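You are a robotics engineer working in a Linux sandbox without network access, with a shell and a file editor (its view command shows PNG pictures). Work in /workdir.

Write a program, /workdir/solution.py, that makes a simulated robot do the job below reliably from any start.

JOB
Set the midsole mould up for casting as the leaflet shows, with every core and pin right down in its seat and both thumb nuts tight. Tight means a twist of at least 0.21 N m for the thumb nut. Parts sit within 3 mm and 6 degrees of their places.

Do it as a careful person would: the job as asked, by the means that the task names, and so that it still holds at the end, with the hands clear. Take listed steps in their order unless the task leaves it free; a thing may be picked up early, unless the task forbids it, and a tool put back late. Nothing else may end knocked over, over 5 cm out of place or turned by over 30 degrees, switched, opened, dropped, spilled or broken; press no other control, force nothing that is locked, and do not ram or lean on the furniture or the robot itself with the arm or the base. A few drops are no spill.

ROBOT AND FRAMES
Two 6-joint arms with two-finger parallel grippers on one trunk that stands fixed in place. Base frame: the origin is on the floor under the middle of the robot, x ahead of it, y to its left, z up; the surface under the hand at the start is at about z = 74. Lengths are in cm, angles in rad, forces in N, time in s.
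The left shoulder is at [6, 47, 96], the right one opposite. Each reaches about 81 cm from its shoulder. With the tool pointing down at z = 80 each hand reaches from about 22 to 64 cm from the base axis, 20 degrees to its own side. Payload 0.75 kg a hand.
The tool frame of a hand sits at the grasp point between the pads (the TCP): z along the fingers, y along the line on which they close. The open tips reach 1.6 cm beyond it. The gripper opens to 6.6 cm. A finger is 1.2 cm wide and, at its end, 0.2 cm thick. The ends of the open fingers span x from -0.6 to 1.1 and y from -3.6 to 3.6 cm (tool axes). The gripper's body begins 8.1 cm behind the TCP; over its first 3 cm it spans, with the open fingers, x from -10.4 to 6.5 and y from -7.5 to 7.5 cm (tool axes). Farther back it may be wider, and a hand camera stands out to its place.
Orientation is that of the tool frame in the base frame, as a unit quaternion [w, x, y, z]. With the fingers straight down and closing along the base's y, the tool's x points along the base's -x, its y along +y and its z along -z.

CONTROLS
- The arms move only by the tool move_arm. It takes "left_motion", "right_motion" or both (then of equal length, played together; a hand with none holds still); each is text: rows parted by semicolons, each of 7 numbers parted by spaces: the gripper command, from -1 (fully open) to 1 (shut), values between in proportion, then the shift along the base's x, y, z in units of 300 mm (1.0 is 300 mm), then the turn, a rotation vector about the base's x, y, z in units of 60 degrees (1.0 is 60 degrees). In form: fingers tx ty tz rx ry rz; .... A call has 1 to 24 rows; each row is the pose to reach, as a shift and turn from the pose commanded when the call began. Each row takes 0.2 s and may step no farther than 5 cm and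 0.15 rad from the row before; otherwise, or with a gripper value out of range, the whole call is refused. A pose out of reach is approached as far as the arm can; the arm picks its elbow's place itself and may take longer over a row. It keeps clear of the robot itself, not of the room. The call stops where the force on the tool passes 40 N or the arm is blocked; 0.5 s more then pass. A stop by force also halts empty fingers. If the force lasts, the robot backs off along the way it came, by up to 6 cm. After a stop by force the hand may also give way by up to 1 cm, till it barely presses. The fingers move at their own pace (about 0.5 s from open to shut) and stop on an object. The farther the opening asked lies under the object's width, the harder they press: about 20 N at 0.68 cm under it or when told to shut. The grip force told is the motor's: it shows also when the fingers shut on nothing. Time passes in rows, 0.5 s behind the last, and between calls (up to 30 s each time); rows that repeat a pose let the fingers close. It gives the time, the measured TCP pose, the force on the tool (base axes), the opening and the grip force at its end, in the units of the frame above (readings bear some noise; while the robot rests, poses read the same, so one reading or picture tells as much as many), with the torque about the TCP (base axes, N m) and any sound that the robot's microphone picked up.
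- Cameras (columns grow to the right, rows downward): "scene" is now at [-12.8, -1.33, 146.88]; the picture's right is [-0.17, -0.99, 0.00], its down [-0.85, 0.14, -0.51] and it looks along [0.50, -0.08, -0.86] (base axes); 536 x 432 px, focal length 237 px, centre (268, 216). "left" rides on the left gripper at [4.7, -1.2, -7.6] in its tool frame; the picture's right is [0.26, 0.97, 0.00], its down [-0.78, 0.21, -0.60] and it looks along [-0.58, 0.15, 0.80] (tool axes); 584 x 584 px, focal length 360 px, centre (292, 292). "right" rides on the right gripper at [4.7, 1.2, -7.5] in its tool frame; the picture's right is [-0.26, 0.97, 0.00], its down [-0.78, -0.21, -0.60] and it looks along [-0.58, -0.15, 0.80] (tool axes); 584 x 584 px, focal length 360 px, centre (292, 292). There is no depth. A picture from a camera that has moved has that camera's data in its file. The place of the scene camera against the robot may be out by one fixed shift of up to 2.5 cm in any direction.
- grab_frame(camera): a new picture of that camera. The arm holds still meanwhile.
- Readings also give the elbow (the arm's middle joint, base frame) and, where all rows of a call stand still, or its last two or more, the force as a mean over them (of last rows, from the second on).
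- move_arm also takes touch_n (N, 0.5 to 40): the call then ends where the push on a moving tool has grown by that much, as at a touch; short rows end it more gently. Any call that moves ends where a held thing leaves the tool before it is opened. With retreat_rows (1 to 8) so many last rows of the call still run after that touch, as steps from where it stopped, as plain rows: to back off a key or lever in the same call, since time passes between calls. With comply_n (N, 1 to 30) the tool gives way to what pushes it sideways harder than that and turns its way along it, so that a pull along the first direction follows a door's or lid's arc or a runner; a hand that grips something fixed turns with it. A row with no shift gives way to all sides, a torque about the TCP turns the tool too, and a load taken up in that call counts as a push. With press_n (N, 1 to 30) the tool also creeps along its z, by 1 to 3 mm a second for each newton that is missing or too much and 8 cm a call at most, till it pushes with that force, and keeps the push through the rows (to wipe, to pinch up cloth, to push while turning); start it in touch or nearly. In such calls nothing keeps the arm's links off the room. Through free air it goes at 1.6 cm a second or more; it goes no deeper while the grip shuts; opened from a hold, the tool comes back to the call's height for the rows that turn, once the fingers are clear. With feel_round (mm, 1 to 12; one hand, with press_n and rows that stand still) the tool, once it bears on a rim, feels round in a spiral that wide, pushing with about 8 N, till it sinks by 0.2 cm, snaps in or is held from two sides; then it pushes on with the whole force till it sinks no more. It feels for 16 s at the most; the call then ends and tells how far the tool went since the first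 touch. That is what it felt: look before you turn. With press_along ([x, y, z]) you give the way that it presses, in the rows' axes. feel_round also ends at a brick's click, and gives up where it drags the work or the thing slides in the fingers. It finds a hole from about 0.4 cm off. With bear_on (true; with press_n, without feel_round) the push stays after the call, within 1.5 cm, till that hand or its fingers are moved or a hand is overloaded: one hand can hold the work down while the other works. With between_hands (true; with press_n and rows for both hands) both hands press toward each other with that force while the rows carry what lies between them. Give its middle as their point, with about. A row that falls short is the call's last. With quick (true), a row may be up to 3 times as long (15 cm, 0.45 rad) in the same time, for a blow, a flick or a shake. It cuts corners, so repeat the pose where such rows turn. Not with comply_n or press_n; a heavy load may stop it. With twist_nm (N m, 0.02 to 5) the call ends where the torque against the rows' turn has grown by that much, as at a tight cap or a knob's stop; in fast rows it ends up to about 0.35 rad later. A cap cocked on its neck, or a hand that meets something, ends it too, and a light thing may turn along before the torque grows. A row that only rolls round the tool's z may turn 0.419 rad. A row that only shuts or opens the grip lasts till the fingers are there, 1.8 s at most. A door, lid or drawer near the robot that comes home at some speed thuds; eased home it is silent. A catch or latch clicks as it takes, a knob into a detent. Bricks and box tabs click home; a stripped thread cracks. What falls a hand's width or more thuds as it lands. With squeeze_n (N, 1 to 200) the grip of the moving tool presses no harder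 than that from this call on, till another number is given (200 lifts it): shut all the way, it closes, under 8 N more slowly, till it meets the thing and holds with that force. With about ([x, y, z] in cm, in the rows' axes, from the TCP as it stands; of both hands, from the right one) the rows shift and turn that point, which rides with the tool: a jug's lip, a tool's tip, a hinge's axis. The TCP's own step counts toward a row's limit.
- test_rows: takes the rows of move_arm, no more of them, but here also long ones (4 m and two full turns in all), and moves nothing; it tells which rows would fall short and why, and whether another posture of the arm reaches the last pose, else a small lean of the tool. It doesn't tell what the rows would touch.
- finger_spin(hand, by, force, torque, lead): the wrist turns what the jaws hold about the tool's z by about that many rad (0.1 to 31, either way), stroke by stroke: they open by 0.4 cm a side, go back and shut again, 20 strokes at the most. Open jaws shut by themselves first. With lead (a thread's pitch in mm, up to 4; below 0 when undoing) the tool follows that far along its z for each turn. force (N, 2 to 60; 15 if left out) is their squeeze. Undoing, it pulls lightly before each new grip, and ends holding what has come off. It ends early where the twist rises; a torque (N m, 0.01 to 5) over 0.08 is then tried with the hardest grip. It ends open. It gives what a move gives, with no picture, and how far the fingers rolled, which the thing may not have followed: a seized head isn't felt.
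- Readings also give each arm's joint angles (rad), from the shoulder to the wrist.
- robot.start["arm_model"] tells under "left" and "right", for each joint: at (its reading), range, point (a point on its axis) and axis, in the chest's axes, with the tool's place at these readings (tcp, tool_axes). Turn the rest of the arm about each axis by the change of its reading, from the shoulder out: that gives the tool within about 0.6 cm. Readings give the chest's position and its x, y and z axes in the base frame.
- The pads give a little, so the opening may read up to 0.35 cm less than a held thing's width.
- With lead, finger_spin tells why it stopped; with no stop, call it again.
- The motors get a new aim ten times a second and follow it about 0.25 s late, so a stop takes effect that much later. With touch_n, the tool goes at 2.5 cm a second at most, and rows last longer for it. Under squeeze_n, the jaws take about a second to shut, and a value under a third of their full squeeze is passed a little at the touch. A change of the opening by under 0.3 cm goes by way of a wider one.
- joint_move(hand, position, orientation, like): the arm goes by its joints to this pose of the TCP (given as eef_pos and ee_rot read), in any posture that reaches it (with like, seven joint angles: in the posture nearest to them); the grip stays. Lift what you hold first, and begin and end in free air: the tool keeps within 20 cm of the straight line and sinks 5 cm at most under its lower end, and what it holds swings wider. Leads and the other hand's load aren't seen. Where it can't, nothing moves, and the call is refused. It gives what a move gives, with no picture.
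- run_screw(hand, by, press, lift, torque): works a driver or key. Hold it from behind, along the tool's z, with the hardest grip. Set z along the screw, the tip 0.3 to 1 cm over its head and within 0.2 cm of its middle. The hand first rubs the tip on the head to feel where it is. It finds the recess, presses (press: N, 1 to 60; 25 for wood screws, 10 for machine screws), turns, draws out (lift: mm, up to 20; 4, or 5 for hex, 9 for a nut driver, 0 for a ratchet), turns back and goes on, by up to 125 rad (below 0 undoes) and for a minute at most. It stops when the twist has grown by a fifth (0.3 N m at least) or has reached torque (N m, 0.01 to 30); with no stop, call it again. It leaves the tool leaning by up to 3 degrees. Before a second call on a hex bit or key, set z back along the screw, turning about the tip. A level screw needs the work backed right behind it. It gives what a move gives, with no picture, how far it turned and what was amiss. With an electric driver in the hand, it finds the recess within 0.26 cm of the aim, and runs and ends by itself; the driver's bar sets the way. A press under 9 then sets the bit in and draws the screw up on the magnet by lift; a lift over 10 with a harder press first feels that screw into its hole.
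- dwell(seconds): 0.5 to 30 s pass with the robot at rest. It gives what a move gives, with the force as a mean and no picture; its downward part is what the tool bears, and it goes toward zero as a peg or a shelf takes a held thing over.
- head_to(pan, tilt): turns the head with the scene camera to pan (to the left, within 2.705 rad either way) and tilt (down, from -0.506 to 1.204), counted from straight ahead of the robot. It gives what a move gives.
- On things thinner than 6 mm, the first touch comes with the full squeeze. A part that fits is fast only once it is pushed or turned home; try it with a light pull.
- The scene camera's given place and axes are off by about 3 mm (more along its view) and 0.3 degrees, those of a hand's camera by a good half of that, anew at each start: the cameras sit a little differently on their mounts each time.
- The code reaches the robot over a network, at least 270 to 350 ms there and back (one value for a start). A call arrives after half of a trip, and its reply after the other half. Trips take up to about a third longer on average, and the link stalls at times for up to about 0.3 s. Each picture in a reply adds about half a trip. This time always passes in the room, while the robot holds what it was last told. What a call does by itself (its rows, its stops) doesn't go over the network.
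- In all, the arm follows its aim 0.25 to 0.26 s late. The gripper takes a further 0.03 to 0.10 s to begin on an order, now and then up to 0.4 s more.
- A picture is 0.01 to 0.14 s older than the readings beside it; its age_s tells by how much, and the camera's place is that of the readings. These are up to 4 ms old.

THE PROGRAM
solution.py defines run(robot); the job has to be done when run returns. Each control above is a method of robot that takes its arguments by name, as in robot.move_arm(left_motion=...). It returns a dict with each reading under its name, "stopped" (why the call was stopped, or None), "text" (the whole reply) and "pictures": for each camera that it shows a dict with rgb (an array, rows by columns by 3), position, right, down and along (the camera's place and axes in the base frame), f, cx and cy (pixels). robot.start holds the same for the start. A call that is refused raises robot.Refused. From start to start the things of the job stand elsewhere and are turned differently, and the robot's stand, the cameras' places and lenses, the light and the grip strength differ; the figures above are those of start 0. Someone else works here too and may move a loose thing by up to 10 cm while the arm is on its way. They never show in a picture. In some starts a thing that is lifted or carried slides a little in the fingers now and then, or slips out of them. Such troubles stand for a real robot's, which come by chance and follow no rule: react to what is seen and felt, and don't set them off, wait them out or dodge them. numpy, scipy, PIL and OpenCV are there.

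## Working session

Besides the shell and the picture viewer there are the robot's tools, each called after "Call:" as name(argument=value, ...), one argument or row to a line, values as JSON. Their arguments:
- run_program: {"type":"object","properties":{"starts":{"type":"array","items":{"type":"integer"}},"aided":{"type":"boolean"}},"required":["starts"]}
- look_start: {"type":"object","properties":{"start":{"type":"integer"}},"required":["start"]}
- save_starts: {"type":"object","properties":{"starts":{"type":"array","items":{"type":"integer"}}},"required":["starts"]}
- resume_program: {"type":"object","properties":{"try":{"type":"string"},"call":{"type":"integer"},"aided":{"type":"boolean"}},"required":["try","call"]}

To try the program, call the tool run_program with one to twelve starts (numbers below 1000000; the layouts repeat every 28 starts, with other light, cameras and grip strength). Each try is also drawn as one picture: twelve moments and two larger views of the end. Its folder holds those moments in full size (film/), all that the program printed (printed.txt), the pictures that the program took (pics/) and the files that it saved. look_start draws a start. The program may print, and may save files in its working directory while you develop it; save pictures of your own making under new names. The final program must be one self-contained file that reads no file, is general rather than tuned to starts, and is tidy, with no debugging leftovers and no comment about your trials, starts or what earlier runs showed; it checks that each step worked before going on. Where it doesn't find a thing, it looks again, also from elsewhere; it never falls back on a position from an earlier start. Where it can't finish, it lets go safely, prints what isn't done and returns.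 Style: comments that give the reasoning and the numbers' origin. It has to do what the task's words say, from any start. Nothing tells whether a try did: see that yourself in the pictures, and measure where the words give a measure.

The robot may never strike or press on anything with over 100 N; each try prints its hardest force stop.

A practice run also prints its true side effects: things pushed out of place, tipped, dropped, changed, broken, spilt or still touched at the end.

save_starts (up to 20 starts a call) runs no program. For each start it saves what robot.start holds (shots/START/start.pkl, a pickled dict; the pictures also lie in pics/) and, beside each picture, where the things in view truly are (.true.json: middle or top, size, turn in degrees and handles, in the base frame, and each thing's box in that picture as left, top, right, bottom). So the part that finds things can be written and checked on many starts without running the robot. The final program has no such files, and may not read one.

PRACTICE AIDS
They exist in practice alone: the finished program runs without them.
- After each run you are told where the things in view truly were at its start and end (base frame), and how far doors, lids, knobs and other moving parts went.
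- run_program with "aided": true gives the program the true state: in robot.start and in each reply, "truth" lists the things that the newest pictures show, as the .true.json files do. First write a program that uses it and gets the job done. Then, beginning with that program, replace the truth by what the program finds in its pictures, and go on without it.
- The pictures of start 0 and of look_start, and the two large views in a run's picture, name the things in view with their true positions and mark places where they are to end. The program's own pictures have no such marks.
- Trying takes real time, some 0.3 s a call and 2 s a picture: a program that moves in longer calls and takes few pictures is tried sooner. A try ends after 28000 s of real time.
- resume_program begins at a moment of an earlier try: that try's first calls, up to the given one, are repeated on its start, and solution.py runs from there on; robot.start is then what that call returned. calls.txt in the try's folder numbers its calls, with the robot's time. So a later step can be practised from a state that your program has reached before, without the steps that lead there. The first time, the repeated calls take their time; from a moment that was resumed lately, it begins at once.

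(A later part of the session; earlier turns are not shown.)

```bash
cd /workdir; cat src/50_bench*
```

```text
# ---------------------------------------------------------------- what is where

class Part:
    def __init__(self, kind, T, vague=False, racked=False):
        self.kind, self.T, self.racked = kind, T, racked
        self.vague = vague          # not yet seen from near by
        self.loose = True           # neither in a hand nor in its seat
        self.yaw_doubt = 0.3
        self.failures = 0

    @property
    def middle(self):
        return apply(self.T, self.kind.body.middle)

    @property
    def hulls(self):
        return [hull.at(self.T) for hull in self.kind.hulls]


def resting(T, centre, shift, height, lean, yaw):
    """A covariance for a shape at T from doubts along and about the bench's axes through a centre."""
    A = adjoint(inv(T) @ pose(centre))
    return A @ spread(shift, shift, height, lean, lean, yaw) @ A.T


def scattered(T, reach, step, yaws=(0.0,)):
    offsets = np.arange(-reach, reach + 1e-6, step)
    return [pose((x, y, 0)) @ pose(T[:3, 3], rotm(UP * yaw) @ T[:3, :3]) for x in offsets for y in offsets for yaw in yaws]


def levelled(T, height):
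    return upright((*T[:2, 3], height), yaw_of(T))


class Bench:
    """All that is known of the things on the bench."""

    def __init__(self):
        self.mould = self.rack = self.leaflet = self.top = None
        self.rack_known = False     # from near by
        self.parts = []

    def solids(self, without=None, block=(MOULD_BLOCK,)):
        return ([solid.at(self.mould) for solid in [*block, MOULD_BASE, *STUD_SOLIDS]] +
                [RACK_BLOCK.at(self.rack), RACK_TABS.at(self.rack), LEAFLET_WEDGE.at(self.leaflet)] +
                [hull for part in self.parts if part is not without for hull in part.hulls])

    def screens(self, part):
        """What may hide a part. Bodies that it would stand in are left out, but for those with holes for it."""
        return [solid for solid in self.solids(part, MOULD_PIECES) if solid.radius > 5 or solid.gap(part.middle) > 0.7]

    def surfaces(self, without=None):
        """The bodies that are wide enough for a part to lie on."""
        return [solid for solid in self.solids(without) if 8 < solid.radius < 20]

    def level_under(self, point, without=None):
        tops = [(solid.points[:, 2].max(), solid) for solid in self.surfaces(without)]
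        level = max([BENCH] + [top for top, solid in tops if solid.gap(np.r_[point[:2], top - 0.1]) < 0])
        x, y, _ = apply(inv(self.mould), point)
        if level < self.mould[2, 3] + 0.1 and cv2.pointPolygonTest(CAVITY_OUTLINE, (x, y), False) > 0:
            return self.mould[2, 3] + FLOOR
        return level

    def bears(self, points):
        """Whether the bench's top lies under all these points."""
        cells = np.round((np.atleast_2d(points)[:, :2] - View.GRID[0, 0]) / 0.4).astype(int)
        return (cells >= 0).all() and (cells < self.top.shape[::-1]).all() and self.top[cells[:, 1], cells[:, 0]].all()

    # ---- from the head's camera

    @staticmethod
    def locate(view, shape, level, height, taken=()):
        """The best place for a large flat thing, other than those taken; None if nothing is like it."""
        fits = []
        for T in view.search(shape, level, height):
            for start in (T, T @ upright((0, 0, 0), np.pi)):
                if all(apart(start, other) > 9 for other in taken):
                    fits.append(view.fit(shape, start, spread(1, 1, 0.3, 0.005, 0.005, 0.06), rounds=((3, 0.8),) * 3))
        best = max(fits, key=lambda fit: fit.count, default=None)
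        return levelled(best.T, height) if best is not None and best.share > 0.4 else None

    def lay_out(self, view):
        """Finds the mould, the bench's outline, the leaflet and the rack; tells whether mould and rack were there."""
        self.mould = self.locate(view, mould_edges, 0, BENCH + MOULD_HEIGHT)
        if self.mould is None:
            return False
        # The bench is the piece of its colour round the mould, with the holes filled that the things make in it.
        # Its legs are darker.
        green = view.from_above(view.hue("bench").astype(np.uint8), BENCH) > 0
        light = view.from_above(view.blurred(0.9)[..., 1], BENCH)
        near = np.linalg.norm(View.GRID - self.mould[:2, 3], axis=-1) < 25
        if not (green & near).any():
            return False
        green &= light > 0.7 * np.median(light[green & near])
        _, pieces = cv2.connectedComponents(cv2.morphologyEx(green.astype(np.uint8), cv2.MORPH_OPEN, np.ones((7, 7))))
        piece = np.isin(pieces, pieces[near & (pieces > 0)]).astype(np.uint8)
        top = cv2.fillConvexPoly(np.zeros_like(piece), cv2.convexHull(cv2.findNonZero(piece)), 1)
        self.top = cv2.erode(top, np.ones((7, 7))) > 0
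        # The leaflet faces the robot from behind the mould. Unseen, it is taken to stand as near as it could.
        behind = upright((self.mould[0, 3] + 8, self.mould[1, 3], BENCH), -np.pi / 2)
        poses = [T for T in scattered(behind, 24, 1.0, np.arange(-0.4, 0.41, 0.05)) if T[0, 3] >= behind[0, 3] - 1]
        fits = [view.fit(lambda eye: LEAFLET_EDGES, T, spread(1, 1, 0.5, 0.02, 0.005, 0.05), rounds=View.NARROW)
                for T in view.best_of(lambda eye: LEAFLET_EDGES, poses, 1.5, 5, 3.0)]
        best = max(fits, key=lambda fit: fit.count)
        self.leaflet = levelled(best.T, BENCH) if best.share > 0.5 else behind
        return self.find_rack(view)

    def find_rack(self, view):
        """The black rack is told from the black hands by the crowd of red heads at one end of it."""
        height = BENCH + RACK_HEIGHT
        heads = [view.on_level(pixel, height + 0.9) for pixel, _ in view.patches(view.hue("red"), 2)]
        heads = np.array([head for head in heads if self.bears(head) and
                          np.isinf(LEAFLET_WEDGE.at(self.leaflet).hit(view.camera[:3, 3], head - view.camera[:3, 3]))])
        if len(heads) < 2:
            return False
        close = np.linalg.norm(heads - heads[:, None], axis=-1) < 9.5
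        crowd = heads[close[close.sum(1).argmax()]].mean(0)
        among = pose(-np.mean([place for kind, place in RACK_PLACES if kind is PIN], axis=0) * (1, 1, 0))
        fits = []
        for yaw in np.arange(0, 6.28, np.pi / 4):
            poses = scattered(upright((*crowd[:2], height), yaw), 2.0, 0.5, np.arange(-0.4, 0.41, 0.05)) @ among
            fits += [view.fit(rack_edges, T, spread(1, 1, 0.3, 0.005, 0.005, 0.06), rounds=View.NARROW)
                     for T in view.best_of(rack_edges, poses, 1.2, 2, 1.5)]
        best = max(fits, key=lambda fit: fit.count)
        if best.share < 0.35:
            return False
        self.rack = levelled(best.T, height)
        self.parts = [Part(kind, self.rack @ pose(place), racked=True) for kind, place in RACK_PLACES]
        return True

    def move_rack(self, T):
        for part in self.parts:
            if part.racked:
                part.T = T @ inv(self.rack) @ part.T
        self.rack = T

    def find_plate(self, view):
        T = self.locate(view, PLATE.edges, PLATE_THICKNESS, BENCH, [self.mould, self.rack])
        if T is not None:
            self.parts = [part for part in self.parts if part.kind is not PLATE] + [Part(PLATE, T, vague=True)]

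    # ---- small parts

    def shows(self, view, points, without=None):
        """Which of these points a picture shows in the open."""
        pixels, depth = view.project(points), apply(inv(view.camera), points)[:, 2]
        view.depth = view.hand
        shown = view.inside(pixels, 25) & view.in_sight(pixels, depth) & (depth > 5)
        for solid in self.solids(without):
            shown &= ~solid.hides(points, view.camera[:3, 3], 0.3) | (solid.gap(points) < 0.3)
        return shown

    def shows_part(self, view, part):
        crown = 0.4 * np.array([(0, 0, 1), (1, 0, 1), (-1, 0, 1), (0, 1, 1), (0, -1, 1)])
        return apart(view.camera, part.T) < 40 and self.shows(view, part.middle + crown, part).all()

    def ground(self, view, pixel):
        """The point that a patch of colour stands for, and the level under it; None for the leaflet's pictures and
        for what lies off the bench."""
        eye, end = view.camera[:3, 3], view.on_level(pixel, BENCH)
        share = min([1.0] + [solid.hit(eye, end - eye) for solid in self.surfaces()])
        board = LEAFLET_WEDGE.at(self.leaflet).hit(eye, end - eye, 0.5)
        if board < share and (1 - board) * (eye[2] - BENCH) > 2.8:
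            return None
        level = self.level_under(eye + (share + 0.002) * (end - eye))
        point = view.on_level(pixel, level + 0.9)
        return (point, level) if self.bears(point) else None

    def notice(self, view):
        """Drops the loose parts that a picture shows to be gone, and adds those that have turned up."""
        eye = view.camera[:3, 3]
        for hue in ("red", "brass", "blue", "green"):
            patches = view.patches(view.hue(hue))

            def belongs(pixel, part):
                """The head's camera may be 2 cm off, that of a hand a few mm."""
                distance = np.linalg.norm(part.middle - eye)
                ray = unit(view.camera[:3, :3] @ view.rays(pixel))
                leeway = 0.02 * distance + (1.5 if part.vague else 0.0)
                return np.linalg.norm(np.cross(ray, part.middle - eye)) < part.kind.body.radius * 0.8 + leeway

            for part in [part for part in self.parts if part.kind.hue == hue and part.loose]:
                if self.shows_part(view, part) and not any(belongs(pixel, part) for pixel, _ in patches):
                    self.parts.remove(part)
            for pixel, area in sorted(patches, key=lambda patch: -patch[1]):
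                owners = [part for part in self.parts if part.kind.hue == hue and belongs(pixel, part)]
                ground = self.ground(view, pixel) if all(part.vague for part in owners) else None
                if ground is None:
                    continue
                point, level = ground
                if not 0.5 < area * (apply(inv(view.camera), point)[2] / view.f) ** 2 < 20:
                    continue
                for owner in owners:
                    self.parts.remove(owner)
                lump = Part(LUMPS[hue], upright((*point[:2], level)), vague=True)
                lump.failures = max([0] + [owner.failures for owner in owners])
                part = self.identify(view, hue, pixel, level) if self.shows_part(view, lump) else None
                if part is not None or level < BENCH + 1:
                    self.parts.append(part or lump)

    def likeness(self, view, kind, fit, mask):
        """From 0 to 1: how well a fit's edges lie, and how well it covers the patch of its colour."""
        cover = view.cover([solid.at(fit.T) for solid in ([kind.body] if kind is PIN else kind.solids)])
        near = cv2.dilate(cover.astype(np.uint8), np.ones((25, 25))) > 0
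        return (fit.share + (cover & mask).sum() / ((cover | mask & near).sum() + 1)) / 2

    def identify(self, view, hue, pixel, level):
        """The part that a patch of colour is, trying each kind in its usual way of lying first."""
        view.blocked_by([solid for solid in self.solids(block=MOULD_PIECES) if solid.radius > 5])
        best, most = None, 0.62
        for way in range(3):
            for kind in [kind for kind in COLOURED + [GUIDE] if kind.hue == hue and way < len(kind.rests)]:
                rest = kind.rests[way]
                middle = apply(rest, kind.body.middle)
                centre = view.on_level(pixel, level + middle[2])
                span = 2 * np.pi if abs(rest[2, 2]) < 0.5 else kind.period or 0.1
                for yaw in np.arange(0, span - 0.01, np.pi / 8):
                    T = upright(centre, yaw) @ pose(-middle) @ rest
                    fit = view.fit(kind.edges, T, resting(T, centre, 0.5, 0.04, 0.005, 0.3), rounds=View.WIDE[1:])
                    likeness = self.likeness(view, kind, fit, view.hue(hue)) - 0.03 * way
                    if likeness > most:
                        best, most = Part(kind, fit.T), likeness
            if most > 0.8:
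                break
        return best

    def measure(self, view, part, doubt, reach=1.2):
        """Fits a loose part anew, up to reach from where it was. Tells whether it was there."""
        kind, T = part.kind, part.T
        view.blocked_by(self.screens(part))
        starts = [T] + view.best_of(kind.edges, scattered(T, reach, reach / 8), 2.0, 3, 0.4)
        fit = view.best_fit(kind.edges, T, doubt + resting(T, part.middle, reach / 2, 0.04, 0.005, part.yaw_doubt), starts)
        if fit.share < 0.5:
            return False
        part.T, part.vague = fit.T, False
        part.yaw_doubt = np.sqrt(fit.T[2, :3] @ fit.cov[3:, 3:] @ fit.T[2, :3] + 0.01 ** 2)
        return True
```

```bash
cd /workdir; cat src/60_plan*
```

```text
# ---------------------------------------------------------------- choosing how to hold and where to look from

SPARE = 1.1                 # how much wider than a part the fingers open


def tool_axes(tilt, azimuth=0.0):
    """Fingers down, leaning by tilt toward the azimuth; the camera is on the side away from it."""
    return rotm(UP * azimuth) @ rotm((0, -tilt, 0)) @ np.diag([-1.0, 1.0, -1.0])


def hand_dots(arm, opening):
    """Points on the fingers and on the rest of the hand, in the tool's frame."""
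    return finger_dots(opening), arm.body


def clearance(T, dots, solids, level=-np.inf):
    """The least gap between the hand at T and some solids. The fingers aren't tested against what stays under the
    level; the body, whose shape is known less well, counts as 0.5 cm larger."""
    fingers, body = (apply(T, points) for points in dots)
    least = 5.0
    for solid in solids:
        top = solid.points[:, 2].max()
        for points, larger in ((body, 0.5), (fingers, 0.0))[:1 + (top > level + 0.1)]:
            points = points[points[:, 2] < top + least + larger]
            if len(points):
                least = min(least, solid.gap(points).min() - larger)
    # The robot keeps its hands off its own deck, which lies behind x = 17 and under z = 88.
    deck = min(np.maximum(points[:, 0] - 16.8, points[:, 2] - 87.8).min() for points in (fingers, body))
    return min(least, deck, body[:, 2].min() - BENCH - 0.5)


class Grips:
    """The ways to hold a kind of part: tool poses in its frame, with the width between the pads and a cost."""

    def __init__(self, kind):
        # The fingers close across the part's length, turned by one of these angles. An oval is so nearly round that
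        # friction holds it at any angle.
        closings = {ARCH: [0, np.pi / 2], PLATE: [np.pi / 2, -np.pi / 2]}.get(
            kind, np.arange(-3, 5) * np.pi / 8 if kind.period else [0])
        ways = [(closing, rank, tilt, depth) for closing in closings for rank in range(len(kind.holds))
                for tilt in np.arange(-36, 36) * np.pi / 36 for depth in (0.8, 0.5, 0.25, 0.0)]
        self.poses = np.array([pose((*kind.body.middle[:2], kind.holds[rank]), tool_axes(tilt, closing)) @
                               pose(UP * depth - TIP) for closing, rank, tilt, depth in ways])
        self.widths = np.ptp(kind.body.points @ self.poses[:, :3, 1].T, axis=0)
        self.costs = np.array([0.6 * abs(np.sin(closing)) + abs(np.sin(2 * closing)) + 0.4 * rank + 2 * (0.8 - depth) ** 2
                               for closing, rank, _, depth in ways])


class Site:
    """A pose of a part, as a place where one arm takes it or leaves it. Each grip can be used in every turn that
    leaves the part looking the same."""

    def __init__(self, bench, arm, part, T, grips, rise=3.5, wanted=None):
        kind = part.kind
        self.bench, self.arm, self.part, self.T = bench, arm, part, T
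        self.grips, self.turns, self.known = grips, kind.turns, {}
        self.solids = bench.solids(part)
        self.level = bench.level_under(apply(T, kind.body.middle), part)
        if kind is PLATE:
            self.solids, self.level = self.solids + [PLATE_SLAB.at(T)], T[2, 3] + PLATE_THICKNESS
        self.tools = T @ kind.turns @ grips.poses[:, None]
        upward, height = self.tools[..., 2, :3], self.tools[..., 2, 3]
        floor = (height + upward @ TIP - 0.49 * np.abs(upward[..., 0]) - self.level -
                 (grips.widths[:, None] / 2 + 0.9) * np.abs(upward[..., 1]))
        if abs(self.level - bench.mould[2, 3] - FLOOR) < 0.01:
            # The cavity is wide enough for the fingers, so its walls don't count. They may come down to its floor,
            # since a core that is well into its pocket drops the rest of the way.
            self.level, floor = bench.mould[2, 3], floor + 0.3
        likely = (floor > 0.28) & (upward[..., 2] < -0.45)
        if wanted is not None:
            likely &= wanted[:, None]
        tools = self.tools[likely]
        # Tilted a little with the camera low, the hand sees a part's foot and the hole under it.
        tilt = -np.arcsin(tools[:, 2, 0])
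        self.costs = np.full(floor.shape, np.inf)
        q = arm.joints_for(tools)
        self.costs[likely] = (arm.strain(q) + 0.2 * arm.strain(arm.joints_for(raised(tools, rise))) +
                              np.where(tilt > 0.25, 2.0, 4.0) * (tilt - 0.25) ** 2 +
                              8 * np.maximum(0.55 - floor[likely], 0) ** 2 +
                              0.08 * np.fmax(arm.outreach(q) - arm.LIFTING_REACH, 0) * (kind is PLATE))
        self.bounds = self.costs.min(1)

    def best(self, grip):
        """The cost of a grip in its best turn, and that turn."""
        if grip not in self.known:
            dots, best = hand_dots(self.arm, self.grips.widths[grip] + SPARE), (np.inf, None)
            for turn in np.argsort(self.costs[grip]):
                if self.costs[grip, turn] >= best[0]:
                    break
                gap = clearance(self.tools[grip, turn], dots, self.solids, self.level)
                cost = self.costs[grip, turn] + 6 * max(0.9 - gap, 0) ** 2
                if gap > 0.1 and cost < best[0]:
                    best = cost, self.turns[turn]
            self.known[grip] = best
        return self.known[grip]

    def can_lift(self, grip):
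        return (self.part.kind is not PLATE or
                plan_drag(self.bench, self.arm, self.part, self.T, self.tools[grip, 0]) is not None)


class Move:
    """The cheapest way for one arm to take a part from one site to another, if there is one below a limit."""

    def __init__(self, part, source, target, limit=np.inf):
        self.part, self.arm, self.cost, self.final = part, source.arm, np.inf, True
        self.level = source.level
        grips = source.grips
        bounds = grips.costs + source.bounds + target.bounds
        for grip in np.argsort(bounds):
            if bounds[grip] >= min(self.cost, limit):
                break
            (leave, leave_turn) = target.best(grip)
            if (leave < np.inf and grips.costs[grip] + leave + source.best(grip)[0] < min(self.cost, limit) and
                    source.can_lift(grip)):
                take, take_turn = source.best(grip)
                self.cost = grips.costs[grip] + leave + take
                self.grip, self.width = grips.poses[grip], grips.widths[grip]
                self.take_turn, self.leave_turn, self.goal = take_turn, leave_turn, target.T @ leave_turn


def plan_drag(bench, arm, part, T, tool):
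    """The shortest free way to slide the plate from T to where the shoulder can lift it; None if there is none."""
    solids, dots = bench.solids(part), apply(T, part.kind.dots)
    dots = dots[dots[:, 2] > T[2, 3] + 0.3]

    def gaps(way):
        return np.array([solid.gap(dots + way).min() for solid in solids])

    needed = np.minimum(gaps(0 * UP) - 0.1, 1.5)
    directions = [-heading(arm.bearing(tool[:3, 3]) + turn) for turn in (0, 0.4, -0.4, 0.8, -0.8, 1.2, -1.2)]
    for length in np.arange(0, 15, 1.0):
        for direction in directions:
            way = length * direction
            if (arm.outreach(arm.joints_for(pose(way) @ tool)) < arm.LIFTING_REACH and
                    bench.bears(apply(T, 0.6 * PLATE_SLAB.points) + way) and
                    all((gaps(part_way * direction) > needed).all() for part_way in np.arange(length, 0, -1.5))):
                return way
    return None


def free_spots(bench, part, near):
    """Poses in which a part could lie on the open bench, spot by spot outward from a point."""
    kind, solids = part.kind, bench.solids(part)
    for spot in sorted(scattered(upright((*near, BENCH)), 21, 3.0), key=lambda T: np.linalg.norm(T[:2, 3] - near)):
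        poses = []
        for rest in kind.rests:
            span = 2 * np.pi if abs(rest[2, 2]) < 0.5 else kind.period or 0.1
            for yaw in np.arange(0, span - 0.01, np.pi / 6):
                T = spot @ upright((0, 0, 0), yaw_of(bench.mould) + yaw) @ rest
                dots = apply(T, kind.dots)
                if bench.bears(dots) and min(solid.gap(dots).min() for solid in solids) > (1.8 if kind is PLATE else 3):
                    poses.append(T)
        if poses:
            yield poses


def plan_move(bench, arms, parts, goal, rise):
    """The next move toward a goal for one of some like parts: straight there if that is handy enough, else to a spot
    on the bench where either hand can take it in another way."""
    grips = Grips(parts[0].kind)
    best, least, ends = None, np.inf, []
    for part in parts:
        sources = [Site(bench, arm, part, part.T, grips) for arm in arms]
        targets = [Site(bench, arm, part, goal, grips, rise) for arm in arms]
        ends += [(part, source, target) for source in sources for target in targets
                 if source.bounds.min() + target.bounds.min() < np.inf]
        for source, target in zip(sources, targets):
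            move = Move(part, source, target, least - 2 * part.failures)
            if move.cost < np.inf:
                best, least = move, move.cost + 2 * part.failures
    for part, source, target in sorted(ends, key=lambda end: end[1].bounds.min() + end[2].bounds.min()):
        # Setting a part down and taking it again is only worth it where it spares much awkwardness.
        extra = 4 + 2 * part.failures
        # Each arm works most easily about 27 cm ahead of its shoulder and as far inward.
        near = np.mean([site.arm.chain.shoulder[:2] * (1, 0.43) + (27, 0) for site in (source, target)], axis=0)
        for count, poses in zip(range(10), free_spots(bench, part, near)):
            if source.bounds.min() + target.bounds.min() + extra >= least or (count >= 3 and least < np.inf):
                break
            for T in poses:
                first = Move(part, source, Site(bench, source.arm, part, T, grips, wanted=source.bounds < np.inf),
                             least - extra - target.bounds.min())
                if first.cost < np.inf:
                    second = Move(part, Site(bench, target.arm, part, T, grips, wanted=target.bounds < np.inf), target,
                                  least - extra - first.cost)
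                    if second.cost < np.inf:
                        best, least, first.final = first, first.cost + second.cost + extra, False
    return best


def plan_aside(bench, arm):
    """Where the part in the hand can be put down on the bench, with the grip that it has."""
    part, dots = arm.load, hand_dots(arm, arm.width + SPARE)
    for poses in free_spots(bench, part, arm.chain.shoulder[:2] * (1, 0.55) + (30, 0)):
        poses = (np.array(poses)[:, None] @ part.kind.turns).reshape(-1, 4, 4)
        tools = poses @ inv(arm.held)
        costs = arm.strain(arm.joints_for(tools)) + 3 * (1 + tools[:, 2, 2])
        for k in np.argsort(costs)[:np.isfinite(costs).sum()]:
            if apply(tools[k], dots[0])[:, 2].min() > BENCH and clearance(tools[k], dots, bench.solids(part)) > 0.5:
                return poses[k]
    raise Missing(f"there is no room to put the {part.kind.name} down")


def swung(T, centre, turns):
    """The poses that T takes when it is turned about the vertical through a centre."""
    return np.array([upright(centre, turn) @ pose(-centre) @ T for turn in turns])


def plan_stroke(bench, arm, nut, centre, opening):
    """The tool's pose at the beginning of a clockwise stroke on a nut that is down, and the stroke's angle. The nut
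    has eight flats, so a stroke is a whole number of eighths."""
    dots, solids, choices = hand_dots(arm, opening), bench.solids(nut), []
    for eighths in (4, 3, 2):
        span = eighths * np.pi / 4
        for tilt in np.arange(0, 1.0, 0.1):
            for middle in arm.bearing(centre) + np.arange(-1.2, 1.21, 0.15):
                # The fingers' ends stay 0.45 over the plate and reach a little past the stud.
                T = pose(centre + UP * (0.55 + 0.25 * np.sin(tilt) + 0.35 * np.cos(tilt)),
                         tool_axes(tilt, middle + span / 2)) @ pose(0.35 * UP - TIP)
                poses = swung(T, centre, np.linspace(0.1, -span - 0.1, 9))
                strain = arm.strain(arm.joints_for(np.array([poses, raised(poses, THREAD + 0.3)])))
                choices.append((strain.max() + 3 * tilt ** 2 + 0.4 * (4 - eighths), T, span, poses))
    for cost, T, span, poses in sorted(choices, key=lambda choice: choice[0]):
        if cost < np.inf and min(clearance(P, dots, solids, centre[2]) for P in poses) > 0.45:
            return T, span
    raise Missing("there is no room to turn the thumb nut")


def viewpoint(bench, arm, point, distance, slant=0.8, side=0.0):
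    """A cost and a tool pose from which the hand's camera sees a point. The line of sight should lean by slant from
    the vertical and be turned by side from the arm's own bearing."""
    solids, dots, choices = bench.solids(), hand_dots(arm, arm.FULL_WIDTH), []
    for tilt in np.arange(-0.2, 0.9, 0.15):
        for turn in np.arange(-1.5, 1.6, 0.25):
            for lower in (0.0, 0.25):
                for further in (1.0, 1.25, 1.6):
                    axes = tool_axes(tilt, arm.bearing(point) + turn)
                    sight = axes @ rotm((0, lower, 0)) @ arm.mount[:3, 2]
                    choices.append((pose(point - further * distance * sight - axes @ arm.mount[:3, 3], axes),
                                    6 * (np.arccos(-sight[2]) - slant) ** 2 + 2 * (turn - side) ** 2 + lower +
                                    3 * (further - 1)))
    poses, costs = (np.array(column) for column in zip(*choices))
    costs += arm.strain(arm.joints_for(poses))
    blocks = [solid for solid in solids if solid.gap(point) > 0.8]
    for k in np.argsort(costs)[:np.isfinite(costs).sum()]:
        eye = apply(poses[k], arm.mount[:3, 3])
        if (apply(poses[k], TIP)[2] > BENCH + 4 and not any(solid.hides(point, eye, 0.6) for solid in blocks) and
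                clearance(poses[k], dots, solids) > (1.8 if arm.calibrated else 4.5)):
            return costs[k], poses[k]
    return np.inf, None


def plan_way(bench, arm, goal):
    """Joint values up, across and down to a tool pose. The way is as low as is safe, so that a part that slips
    doesn't fall far."""
    here, solids = arm.tool, bench.solids(arm.load)
    fingers, body = hand_dots(arm, max(arm.width, arm.opening))
    if arm.load is not None:
        fingers = np.vstack([fingers, apply(arm.held, arm.load.kind.dots)])
    step = 3.0 if arm.load is None else 2.2

    def lifted(T, height):
        for rise in np.arange(height - T[2, 3], 0.2, -1.0):
            if arm.joints_for(raised(T, rise))[2] > 0.45:
                return raised(T, rise)
        return T

    for height in min(here[2, 3], goal[2, 3]) + np.arange(0, 24, 1.5):
        start, end = lifted(here, height), lifted(goal, height)
        across = arm.arc(start, end, step)
        if np.isnan(across).any():
            break
        poses = [start] + [arm.tool_at(q) for q in across]
        if all(apply(T, fingers)[:, 2].min() > BENCH + 2.5 and clearance(T, (fingers, body), solids) > 1.4
               for T in poses):
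            # The arm follows 0.25 s late; a row's wait at each corner keeps it from cutting them.
            up = [] if start is here else [arm.line(here, start, 1.5), arm.joints_for(start)]
            down = [] if end is goal else [across[-1], arm.line(end, goal, 1.5)]
            return np.vstack(up + [across] + down)
    raise Setback("no free way")
```

```bash
cd /workdir; cat src/70_hands*
```

```text
# ---------------------------------------------------------------- handling

class Hands:
    """What the two hands can do at the bench. One works at a time; the other waits by its shoulder."""

    def __init__(self, robot):
        self.robot, self.bench = robot, Bench()
        self.arms = [Arm(robot, "right"), Arm(robot, "left")]
        self.landmark = mould_edges         # the plate's edges take over once it is on
        self.seen = np.eye(4)               # how the mould was off its known pose in the last picture

    # ---- getting about

    def go(self, T):
        arm, path = self.arm, plan_way(self.bench, self.arm, T)
        arm.parked = False
        arm.follow(path, 2)
        arm.check_load()
        if np.abs(arm.q - path[-1]).max() > 0.15:
            raise Setback(f"the {arm.side} arm didn't get where it was sent")

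    def park(self, arm):
        """Beside the bench, the hand hides nothing from the head and is out of the other's way."""
        if not arm.parked:
            shoulder = arm.chain.shoulder
            T = pose(shoulder + (21, -3 * np.sign(shoulder[1]), 3), tool_axes(0))
            arm.follow(arm.arc(arm.tool, T, 3.5) if self.bench.rack is None else plan_way(self.bench, arm, T), 2)
            arm.parked = True

    def use(self, arm):
        for other in self.arms:
            if other is not arm:
                self.park(other)
        self.arm = arm
        if not arm.calibrated:
            self.calibrate()

    def view_of(self, point, distance, slant=0.8, side=0.0):
        """Looks at a point with whichever hand does so more easily; None if neither can."""
        choices = [(*viewpoint(self.bench, arm, point, distance, slant, side), arm) for arm in self.arms]
        cost, T, arm = min(choices, key=lambda choice: choice[0] + 1.5 * (choice[2] is not self.arm))
        if T is None:
            return None
        if not arm.calibrated:
            self.use(arm)
            return self.view_of(point, distance, slant, side)
        self.use(arm)
        try:
            self.go(T)
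        except Setback:
            return None
        return self.sight()

    # ---- seeing

    def overview(self, pan=-0.15, tilt=0.8):
        for arm in self.arms:
            self.park(arm)
        self.robot.head_to(pan=pan, tilt=tilt)
        return View(self.robot.grab_frame(camera="scene")["pictures"]["scene"])

    def calibrate(self):
        """Three pictures of the mould, in unlike postures, tell the joints' errors."""
        arm, bench = self.arm, self.bench
        inward, good = -np.sign(arm.chain.shoulder[1]), 0
        arm.opening = arm.FULL_WIDTH
        for distance, slant, side in ((26, 0.7, 0.0), (18, 0.9, 0.6), (18, 1.1, -0.6), (22, 0.5, -0.3), (22, 1.0, 0.3)):
            T = viewpoint(bench, arm, bench.mould[:3, 3], distance, slant, side * inward)[1]
            if T is None:
                continue
            self.go(T)
            view = arm.look()
            if not arm.mounted:
                arm.measure_mount(view)
            view.blocked_by(self.clutter())
            # From the head, the mould's two ends are hard to tell apart.
            unsure = not good and not any(other.calibrated for other in self.arms)
            poses = [bench.mould, bench.mould @ upright((0, 0, 0), np.pi)][:1 + unsure]
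            fit, T = max(((view.find(self.landmark, T, arm.doubt(view, T), 0.03 if good else 0.14), T) for T in poses),
                         key=lambda pair: pair[0].count)
            if fit.share > 0.55 and fit.count > 60:
                bench.mould, good = T, good + 1
                arm.learn(view, fit, T)
            if good >= 3 and arm.mounted:
                arm.calibrated = True
                return
        raise Setback(f"the {arm.side} camera can't make out the mould")

    def clutter(self):
        """The parts that may hide the edges of the mould and the rack."""
        covered = self.landmark is not mould_edges
        return [hull for part in self.bench.parts if not (part.kind is PLATE and covered) for hull in part.hulls]

    def sight(self):
        """A picture from the hand. The mould and the rack are bolted down, so they also tell where the hand is."""
        arm, bench = self.arm, self.bench
        view = arm.look()
        if arm.load is not None:
            arm.load.T = arm.tool @ arm.held
        view.blocked_by(self.clutter())
        fit = view.fit(self.landmark, bench.mould, arm.doubt(view, bench.mould))
        self.seen = np.eye(4)
        if fit.share > 0.55 and fit.count > 25:
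            arm.learn(view, fit, bench.mould)
            self.seen = fit.T @ inv(bench.mould)
        elif apart(view.camera, bench.rack) < 35 and bench.rack_known:
            loose = spread(0.15, 0.15, 0.03, 0.001, 0.001, 0.003)
            fit = view.fit(rack_edges, bench.rack, arm.doubt(view, bench.rack) + loose)
            if fit.share > 0.55 and fit.count > 25:
                arm.learn(view, fit, bench.rack, loose)
                bench.move_rack(levelled(fit.T, bench.rack[2, 3]))
        if arm.load is not None:
            self.see_load(view)
        return view

    def see_rack(self):
        bench = self.bench
        for slant, side in ((0.8, 0.0), (0.6, 0.6), (1.0, -0.6)):
            view = self.view_of(bench.rack[:3, 3], 22, slant, side)
            if view is not None:
                view.blocked_by([])
                loose = spread(1, 1, 0.03, 0.001, 0.001, 0.03)
                fit = view.find(rack_edges, bench.rack, self.arm.doubt(view, bench.rack) + loose, 0.1)
                if fit.share > 0.55 and fit.count > 40:
                    self.arm.learn(view, fit, bench.rack, loose)
                    bench.move_rack(levelled(fit.T, bench.rack[2, 3]))
                    bench.rack_known = True
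                    bench.notice(view)
                    return
        raise Setback("the rack can't be made out")

    def see_load(self, view):
        """Finds the part in the fingers. Where it was gripped is known better than one picture can tell, so that
        is given up only if the part has clearly slid."""
        arm, kind = self.arm, self.arm.load.kind
        view.blocked_by([solid for solid in self.bench.solids(arm.load, MOULD_PIECES) if solid.radius > 5])
        tool, A = view.camera @ inv(arm.mount), adjoint(inv(arm.gripped) @ pose(TIP - 0.4 * UP))
        expected = tool @ arm.gripped
        fit = view.fit(kind.edges, expected, A @ spread(0.08, 0.05, 0.08, 0.01, 0.015, 0.02) @ A.T, rounds=View.WIDE[1:])
        steps = np.arange(-0.9, 0.91, 0.15)
        pivot = pose(TIP - 0.4 * UP)
        poses = [tool @ pose((x, 0, z)) @ pivot @ twist((0, 0, 0, 0, lean, 0)) @ inv(pivot) @ arm.gripped
                 for x in steps for z in steps for lean in (-0.3, -0.15, 0, 0.15, 0.3)]
        slid = view.best_fit(kind.edges, expected, A @ spread(0.4, 0.06, 0.4, 0.015, 0.12, 0.03) @ A.T,
                             [expected] + view.best_of(kind.edges, poses, 2.0, 3, 0.3))
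        if slid.count > 1.12 * fit.count + 2:
            fit, arm.gripped = slid, inv(tool) @ slid.T
        if fit.share < 0.35:
            raise Setback(f"the {kind.name} doesn't show in the fingers")
        arm.held, arm.load.T = inv(tool) @ fit.T, fit.T

    # ---- taking and leaving

    def take(self, move):
        self.use(move.arm)
        arm, bench, part, kind = self.arm, self.bench, move.part, move.part.kind
        part.T = part.T @ move.take_turn
        planned = part.T
        rise = apply(part.T, kind.body.points)[:, 2].max() + 1.5 - apply(part.T @ move.grip, TIP)[2]
        arm.opening = move.width + SPARE
        self.go(raised(part.T @ move.grip, rise))
        for _ in range(3):
            view = self.sight()
            there = bench.measure(view, part, arm.doubt(view, part.T), 0.4 if part.racked else 1.2)
            if not there:
                bench.parts.remove(part)
            bench.notice(view)
            if not there or part not in bench.parts:
                raise Lost(planned[:3, 3], f"the {kind.name} isn't where it was")
            aim = part.T @ move.grip
            if apart(part.T, planned) > 1.0 or clearance(aim, hand_dots(arm, arm.opening), bench.solids(part), move.level) < 0:
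                raise Setback(f"the {kind.name} calls for another grip")
            miss = untwist(inv(raised(aim, rise)) @ arm.tool)
            if np.linalg.norm(miss[:3]) < 1.0 and np.linalg.norm(miss[3:]) < 0.04:
                break
            arm.slide(raised(aim, rise))
        tip = apply(aim, TIP)
        arm.shift(TIP, tip + UP * (rise - 0.4), tip)
        arm.settle(TIP, tip, 0.1, 3)
        if np.linalg.norm(apply(arm.tool, TIP) - tip) > 0.45:
            raise Setback(f"the fingers don't get down to the {kind.name}")
        arm.grip(0)
        # The pads give by about 0.15; the nut's flats and corners differ by 0.2.
        if not -0.45 < arm.width - move.width < 0.2:
            raise Setback(f"the fingers didn't close on the {kind.name}")
        held = inv(arm.tool) @ part.T
        held[1, 3] -= apply(held, kind.body.middle)[1]
        arm.load, arm.held, arm.gripped, arm.load_width = part, held, held, arm.width
        lift = max(2.0, bench.level_under(part.middle, part) + 1.5 - apply(part.T, kind.dots)[:, 2].min())
        part.loose = part.racked = False
        if arm.overloaded:
            way = plan_drag(bench, arm, part, part.T, arm.tool)
            if way is None:
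                raise Setback("the cover plate lies too far out to be lifted")
            arm.follow(arm.line(arm.tool, pose(way) @ arm.tool, 0.7), 2)
        # The plate's weight bends the arm down by about 1 cm.
        arm.shift(TIP, apply(arm.tool, TIP) + UP * (lift + (kind is PLATE)))
        arm.check_load()
        self.sight()

    def let_go(self, part=None):
        """Opens the fingers and lifts them clear of the part that they were on."""
        arm = self.arm
        if arm.load is not None:
            part, arm.load = arm.load, None
            part.T, part.loose = arm.tool @ arm.held, True
        top = apply(arm.tool, TIP)[2] + 1.0 if part is None else apply(part.T, part.kind.body.points)[:, 2].max()
        arm.grip(arm.opening or min(arm.width + SPARE, arm.FULL_WIDTH))
        arm.shift(TIP, np.r_[apply(arm.tool, TIP)[:2], top + 1.8])

    def hover(self, goal, offset):
        """Turns the part in the hand true, at an offset from its goal. Gives the goal as the last picture shows it."""
        arm = self.arm
        for _ in range(4):
            self.sight()
            target = self.seen @ goal
            turn = rotv(target[:3, :3].T @ arm.load.T[:3, :3])
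            if not arm.load.kind.period:
                target = target @ upright((0, 0, 0), turn[2])
                turn[2] = 0
            if np.linalg.norm(turn) < (0.012 if arm.load.kind is PLATE else 0.025):
                break
            arm.slide(pose(offset) @ target @ inv(arm.held))
        return target

    def lay(self, goal):
        arm, part = self.arm, self.arm.load
        self.go(raised(goal, 1.8) @ inv(arm.held))
        self.hover(goal, 1.8 * UP)
        arm.shift(arm.held[:3, 3], goal[:3, 3] - 0.35 * UP, step=0.25, bear=True)
        self.let_go()
        part.T = pose((*part.T[:2, 3], goal[2, 3]), goal[:3, :3])

    def sink(self, target, depth):
        """Feels the part in the hand down into a seat so deep, and tells whether it got there. The joints push with
        about 1 N for each mm that the command lies too deep, and 8 N upset a part in the fingers, so it goes by
        short steps. Where it is held up, it circles more and more widely."""
        arm, foot = self.arm, self.arm.held[:3, 3]
        left, stalls = depth, 0
        goals = [target + UP * depth, target + UP * (depth - 0.1) - 0.15 * arm.give(foot)]
        while stalls < 5:
            arm.shift(foot, *goals, step=0.2, bear=True)
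            before, left = left, apply(arm.tool, foot)[2] - target[2]
            if left < 0.1 or (left < min(0.3, depth / 2) and stalls):
                return True
            stalls = 0 if left < before - 0.12 else stalls + 1
            left = min(left, before)
            goals = [target + UP * (left - 0.25) - 0.2 * arm.give(foot)]
            if stalls:
                middle = target + UP * left - 0.3 * arm.give(foot)
                goals = [middle + 0.07 * stalls * heading(angle) for angle in 2 * stalls + np.arange(0, 7, 0.6)] + [middle]
        return False

    def insert(self, goal, depth):
        """Lowers the part in the hand into a seat so deep. If it doesn't go in, it is lifted and looked at again."""
        arm, kind = self.arm, self.arm.load.kind
        # An overloaded arm can mend a miss only outward, so the plate comes in a little short.
        short = 0.5 * (kind is PLATE) * heading(arm.bearing(goal[:3, 3]))
        self.go(pose(UP * (depth + 1.5) - short) @ goal @ inv(arm.held))
        for _ in range(5):
            target = self.hover(goal, UP * (depth + 1.2) - short / 2)[:3, 3]
            foot, above = arm.held[:3, 3], target + UP * (depth + 0.45)
            arm.shift(foot, above)
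            arm.settle(foot, above, kind.play / 2, 4, 0.25)
            if self.sink(target, depth):
                return
            arm.shift(foot, target + UP * (depth + 1.0))
            arm.check_load()
        raise Setback(f"the {kind.name} doesn't go in")

    def put_away(self):
        """Gets rid of what is in the hand: on a free spot of the bench, or else on what lies right under it."""
        arm = self.arm
        try:
            if not arm.overloaded:
                arm.shift(TIP, apply(arm.tool, TIP) + 2.5 * UP)
                return self.lay(plan_aside(self.bench, arm))
        except Setback:
            pass
        with suppress(Setback):
            height = np.inf
            while apply(arm.tool, TIP)[2] < height - 0.15:
                height = apply(arm.tool, TIP)[2]
                arm.shift(TIP, apply(arm.tool, TIP) - 0.6 * UP, bear=True)
        self.let_go()
```

```bash
cd /workdir; cat src/80_job*
```

```text
# ---------------------------------------------------------------- the job

class Seat:
    """A place in the mould: the height of the part's foot there, and how far it has to go in."""

    def __init__(self, kind, place, height, depth):
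        self.kind, self.offset, self.depth = kind, pose((*place, height)), depth
        self.part, self.done = None, False


def leaflet_steps():
    top = PLATE_THICKNESS
    return [[Seat(ARCH, ARCH_SEAT, -1.4, 0.6)],
            [Seat(BALL, BALL_SEAT, -1.4, 0.6)],
            [Seat(HEEL, HEEL_SEAT, -1.4, 0.6)],
            [Seat(GUIDE, place, -1.8, 1.8) for place in GUIDE_HOLES],
            [Seat(PLATE, (0, 0), 0.0, 2.6)],
            [Seat(NUT, place, top, 1.2) for place in STUDS],
            [Seat(PIN, place, top - PIN.neck, PIN.neck) for place in PIN_HOLES],
            [Seat(BUSH, SPRUE_HOLE, top - BUSH.neck, BUSH.neck)]]


class Job(Hands):
    def __init__(self, robot):
        super().__init__(robot)
        self.steps = leaflet_steps()
        self.last_seen = None

    # ---- finding

    def survey(self):
        bench = self.bench
        for pan, tilt in ((-0.15, 0.8), (0.15, 0.7), (-0.45, 0.9), (0.5, 0.8)):
            view = self.overview(pan, tilt)
            if bench.lay_out(view):
                break
        else:
            raise Setback("the mould and the rack aren't to be seen")
        bench.find_plate(view)
        bench.notice(view)
        self.use(min(self.arms, key=lambda arm: np.linalg.norm(bench.rack[:3, 3] - arm.chain.shoulder)))
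        self.see_rack()

    def at_hand(self, kind):
        return [part for part in self.bench.parts if part.kind is kind and part.loose and not part.vague]

    def inspect(self, kind):
        """Has a close look at what might be such a part, until one is."""
        bench = self.bench
        for _ in range(8):
            vague = [part for part in bench.parts if part.vague and part.kind.hue == kind.hue and part.failures < 3 and
                     (part.kind is PLATE) == (kind is PLATE)]
            if self.at_hand(kind) or not vague:
                break
            part = min(vague, key=lambda part: np.linalg.norm(part.middle - self.arm.chain.shoulder) + 10 * part.failures)
            slant, side = ((0.8, 0.0), (0.4, 0.5), (0.7, -0.7))[part.failures]
            part.failures += 1
            view = self.view_of(part.middle, 22 if kind is PLATE else 17, slant, side)
            if view is not None and kind is PLATE:
                view.blocked_by(bench.screens(part))
                poses = [part.T, part.T @ upright((0, 0, 0), np.pi)]
                fit = max((view.find(PLATE.edges, T, self.arm.doubt(view, T) + resting(T, T[:3, 3], 1.5, 0.04, 0.003, 0.1),
                                     0.12) for T in poses), key=lambda fit: fit.count)
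                if fit.share > 0.6:
                    part.T, part.vague, part.failures = fit.T, False, 0
            elif view is not None:
                bench.notice(view)
        return self.at_hand(kind)

    def sweep(self, kind, points, near):
        """Looks at these points with the hands' cameras, the nearest first, until such a part turns up."""
        while len(points) and not self.inspect(kind):
            point = points[np.linalg.norm(points - near, axis=1).argmin()]
            view = self.view_of(point, 21, 0.4)
            done = np.linalg.norm(points - point, axis=1) < (6 if view is None else 2)
            if view is not None:
                self.bench.notice(view)
                done |= self.bench.shows(view, points) & (np.linalg.norm(points - view.camera[:3, 3], axis=1) < 32)
            points = points[~done]
        return self.inspect(kind)

    def find(self, kind):
        """The loose parts of a kind. Where none is known, it looks where one was last seen, then from the head,
        then where the head can't see, and then everywhere."""
        bench = self.bench
        if self.inspect(kind):
            return self.at_hand(kind)
        near = bench.mould[:3, 3] if self.last_seen is None else self.last_seen
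        points = np.array([(x, y, bench.level_under(np.array([x, y, 0.0])) + 1.0)
                           for x, y in View.GRID[::8, ::8][bench.top[::8, ::8]]])
        points = points[LEAFLET_WEDGE.at(bench.leaflet).gap(points) > 0]
        if self.last_seen is not None and kind is not PLATE:
            if self.sweep(kind, points[np.linalg.norm((points - near)[:, :2], axis=1) < 8], near):
                return self.at_hand(kind)
        view = self.overview()
        bench.notice(view)
        if kind is PLATE:
            bench.find_plate(view)
        elif not self.sweep(kind, points[~bench.shows(view, points)], near):
            self.sweep(kind, points, near)
        if not self.inspect(kind):
            raise Missing(f"no {kind.name} is to be found")
        return self.at_hand(kind)

    def study(self, part):
        """An oval's turn shows well only at a slant, and from two sides."""
        for side in (0.7, -0.7, 0.0):
            if part.yaw_doubt < 0.018:
                break
            view = self.view_of(part.middle, 14, 0.95, side)
            if view is not None and not self.bench.measure(view, part, self.arm.doubt(view, part.T)):
                self.bench.parts.remove(part)
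                self.bench.notice(view)
                raise Lost(part.middle, f"the {part.kind.name} isn't where it was")

    # ---- one seat

    def height_in(self, view, seat):
        """How high a picture shows a seat's part to stand over its place; None if it doesn't show it there."""
        part, T = seat.part, self.seen @ self.bench.mould @ seat.offset
        T = T @ upright((0, 0, 0), yaw_of(inv(T) @ part.T))
        view.blocked_by(self.bench.screens(part))
        starts = [raised(T, height) for height in np.arange(0, seat.depth + 0.1, 0.3)]
        cov = resting(T, T[:3, 3], 0.05, 0.5, 0.01, part.yaw_doubt)
        fit = view.best_fit(part.kind.edges, T, cov, starts)
        if fit.share < 0.5:
            return None
        part.T = inv(self.seen) @ fit.T
        return fit.T[2, 3] - T[2, 3]

    def bring(self, seat):
        """Takes a part to its seat, or one stage on the way there."""
        bench, kind = self.bench, seat.kind
        parts = self.find(kind)
        if kind in (BALL, HEEL):
            self.study(parts[0])
        move = plan_move(bench, self.arms, parts, bench.mould @ seat.offset, seat.depth + 1.4)
        if move is None:
            raise Missing(f"the {kind.name} can't be gripped where it lies")
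        arm, part, goal = move.arm, move.part, move.goal
        part.failures += 1
        self.take(move)
        part.failures -= 1
        if not move.final:
            return self.lay(goal)
        if kind is PLATE:
            # The plate will hide the mould, so the hand takes its bearings short of it.
            self.go(raised(pose(-10 * unit(arm.tool[:3, 0] * (-1, -1, 0))) @ goal, 6.5) @ inv(arm.held))
            self.sight()
        if kind is NUT:
            self.start_thread(goal, seat.depth)
        else:
            self.insert(goal, seat.depth)
        self.let_go()
        part.loose, seat.part, self.last_seen = False, part, None
        if kind is PLATE:
            self.landmark = PLATE.edges

    def fill(self, seat):
        if seat.part is None:
            self.bring(seat)
        if seat.part is not None:
            if seat.kind is NUT:
                self.tighten(seat)
            self.confirm(seat)
            seat.done = True

    def confirm(self, seat):
        part = seat.part
        height = self.height_in(self.sight(), seat)
        if height is None or height > 0.18:
            view = self.view_of(part.middle, 13, 0.9, 0.5)
            height = None if view is None else self.height_in(view, seat)
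        if height is None or height > 0.18:
            part.loose, seat.part = True, None
            raise Setback(f"the {part.kind.name} isn't down in its seat")

    # ---- the thumb nuts

    def start_thread(self, goal, depth):
        """Sets the nut on its stud and gives it a first turn, bearing down so that the thread takes."""
        arm, centre = self.arm, goal[:3, 3]
        goals = swung(raised(goal, THREAD), centre, np.arange(0, 0.9, 0.1))
        strains = arm.strain(arm.joints_for(goals @ inv(arm.held)))
        self.insert(goals[np.cumprod(strains <= strains[0] + 0.7).sum() - 1], depth - THREAD)
        path = arm.joints_for(swung(raised(arm.tool, -0.4), apply(arm.tool, arm.held[:3, 3]), -np.arange(0, 1.7, 0.1)))
        count = max(1, np.cumprod(arm.strain(path) < 3).sum())
        arm.follow(path[:count], bear=True)

    def tighten(self, seat):
        """Runs the nut down stroke by stroke, and then turns it on until the fingers ride up on its corners."""
        arm, nut, centre = self.arm, seat.part, apply(self.bench.mould, seat.offset[:3, 3])
        # The hand strays by up to 0.6 on its way back round the nut.
        opening = NUT.width + 1.7
        first, span = plan_stroke(self.bench, arm, nut, centre, opening)
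        turns, pad = np.linspace(0, -span, int(span / 0.11) + 1), TIP - 0.35 * UP
        arm.opening = opening
        self.go(raised(first, THREAD + 2.0))
        height, turned, look_at = THREAD, 0.0, 0.0
        # A little over six turns take a nut down.
        while turned < 3 * 2 * np.pi * THREAD / PITCH:
            if turned >= look_at:
                height = self.height_in(self.sight(), seat)
                if height is None:
                    nut.loose, seat.part = True, None
                    raise Setback("the thumb nut has come off its stud")
                height, look_at = np.clip(height, 0, THREAD), turned + 2 * np.pi
                poses = self.seen @ swung(first, centre, turns)
            grip = apply(raised(poses[0], height), pad)
            arm.settle(pad, grip, 0.12, 3, 0.2)
            arm.grip(0)
            if not -0.45 < arm.width - NUT.width < 0.2:
                raise Setback("the fingers didn't close on the thumb nut")
            stroke = raised(poses, height - 0.25 * (height > THREAD - 0.2))
            if height < 0.15 and look_at == np.inf:
                if self.wrench(stroke):
                    return self.let_go(nut)
            else:
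                arm.follow(arm.joints_for(stroke), bear=True, twist_nm=0.25)
                if arm.reading["stopped"]:
                    look_at = np.inf if height < 0.15 else 0.0
            done = np.argmin([np.linalg.norm(rotv(T[:3, :3].T @ arm.tool[:3, :3])) for T in stroke])
            turned += max(-turns[done], 0.5)
            height = max(0, height + turns[done] * PITCH / (2 * np.pi))
            arm.grip(opening)
            arm.follow(arm.joints_for(raised(poses[done::-1], height + 0.1)))
        raise Missing("the thumb nut doesn't come tight")

    def wrench(self, stroke):
        """Turns in small steps; tells whether the nut withstood the grip. Prising the fingers open on its corners
        takes over 0.35 N m; the wrist's own friction reads as about 0.1 N m."""
        arm, least = self.arm, np.inf
        for q in arm.joints_for(stroke[1:]):
            least = min(least, arm.width)
            arm.follow([q], 2, bear=True)
            if arm.width > least + 0.09 and arm.torque[2] > 0.33:
                return True
        return False

    def recover(self):
        arm = self.arm
        if arm.load is not None and arm.width < arm.load_width - 0.5:
            self.last_seen = apply(arm.tool, TIP)
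            self.bench.parts.remove(arm.load)
            arm.load = None
        with suppress(Setback):
            self.let_go() if arm.load is None else self.put_away()

    def work(self):
        self.survey()
        for seats in self.steps:
            # The hand leans over what is nearer to it, so far seats come first.
            for seat in sorted(seats, key=lambda seat: -apart(self.bench.mould @ seat.offset, pose(self.arm.chain.shoulder))):
                for _ in range(8):
                    try:
                        self.fill(seat)
                    except Missing:
                        raise
                    except (Setback, self.robot.Refused) as setback:
                        print(setback)
                        if isinstance(setback, Lost):
                            self.last_seen = setback.place
                        self.recover()
                    if seat.done:
                        break
                else:
                    raise Missing(f"the {seat.kind.name} couldn't be seated")


def run(robot):
    job = Job(robot)
    try:
        job.work()
    except (Setback, robot.Refused) as setback:
        print("Gave up:", setback)
        job.recover()
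    left = [seat.kind.name for seats in job.steps for seat in seats if not seat.done]
    if left:
        print("Not done:", ", ".join(left))
    for arm in job.arms:
        with suppress(Setback, robot.Refused):
            job.park(arm)
```

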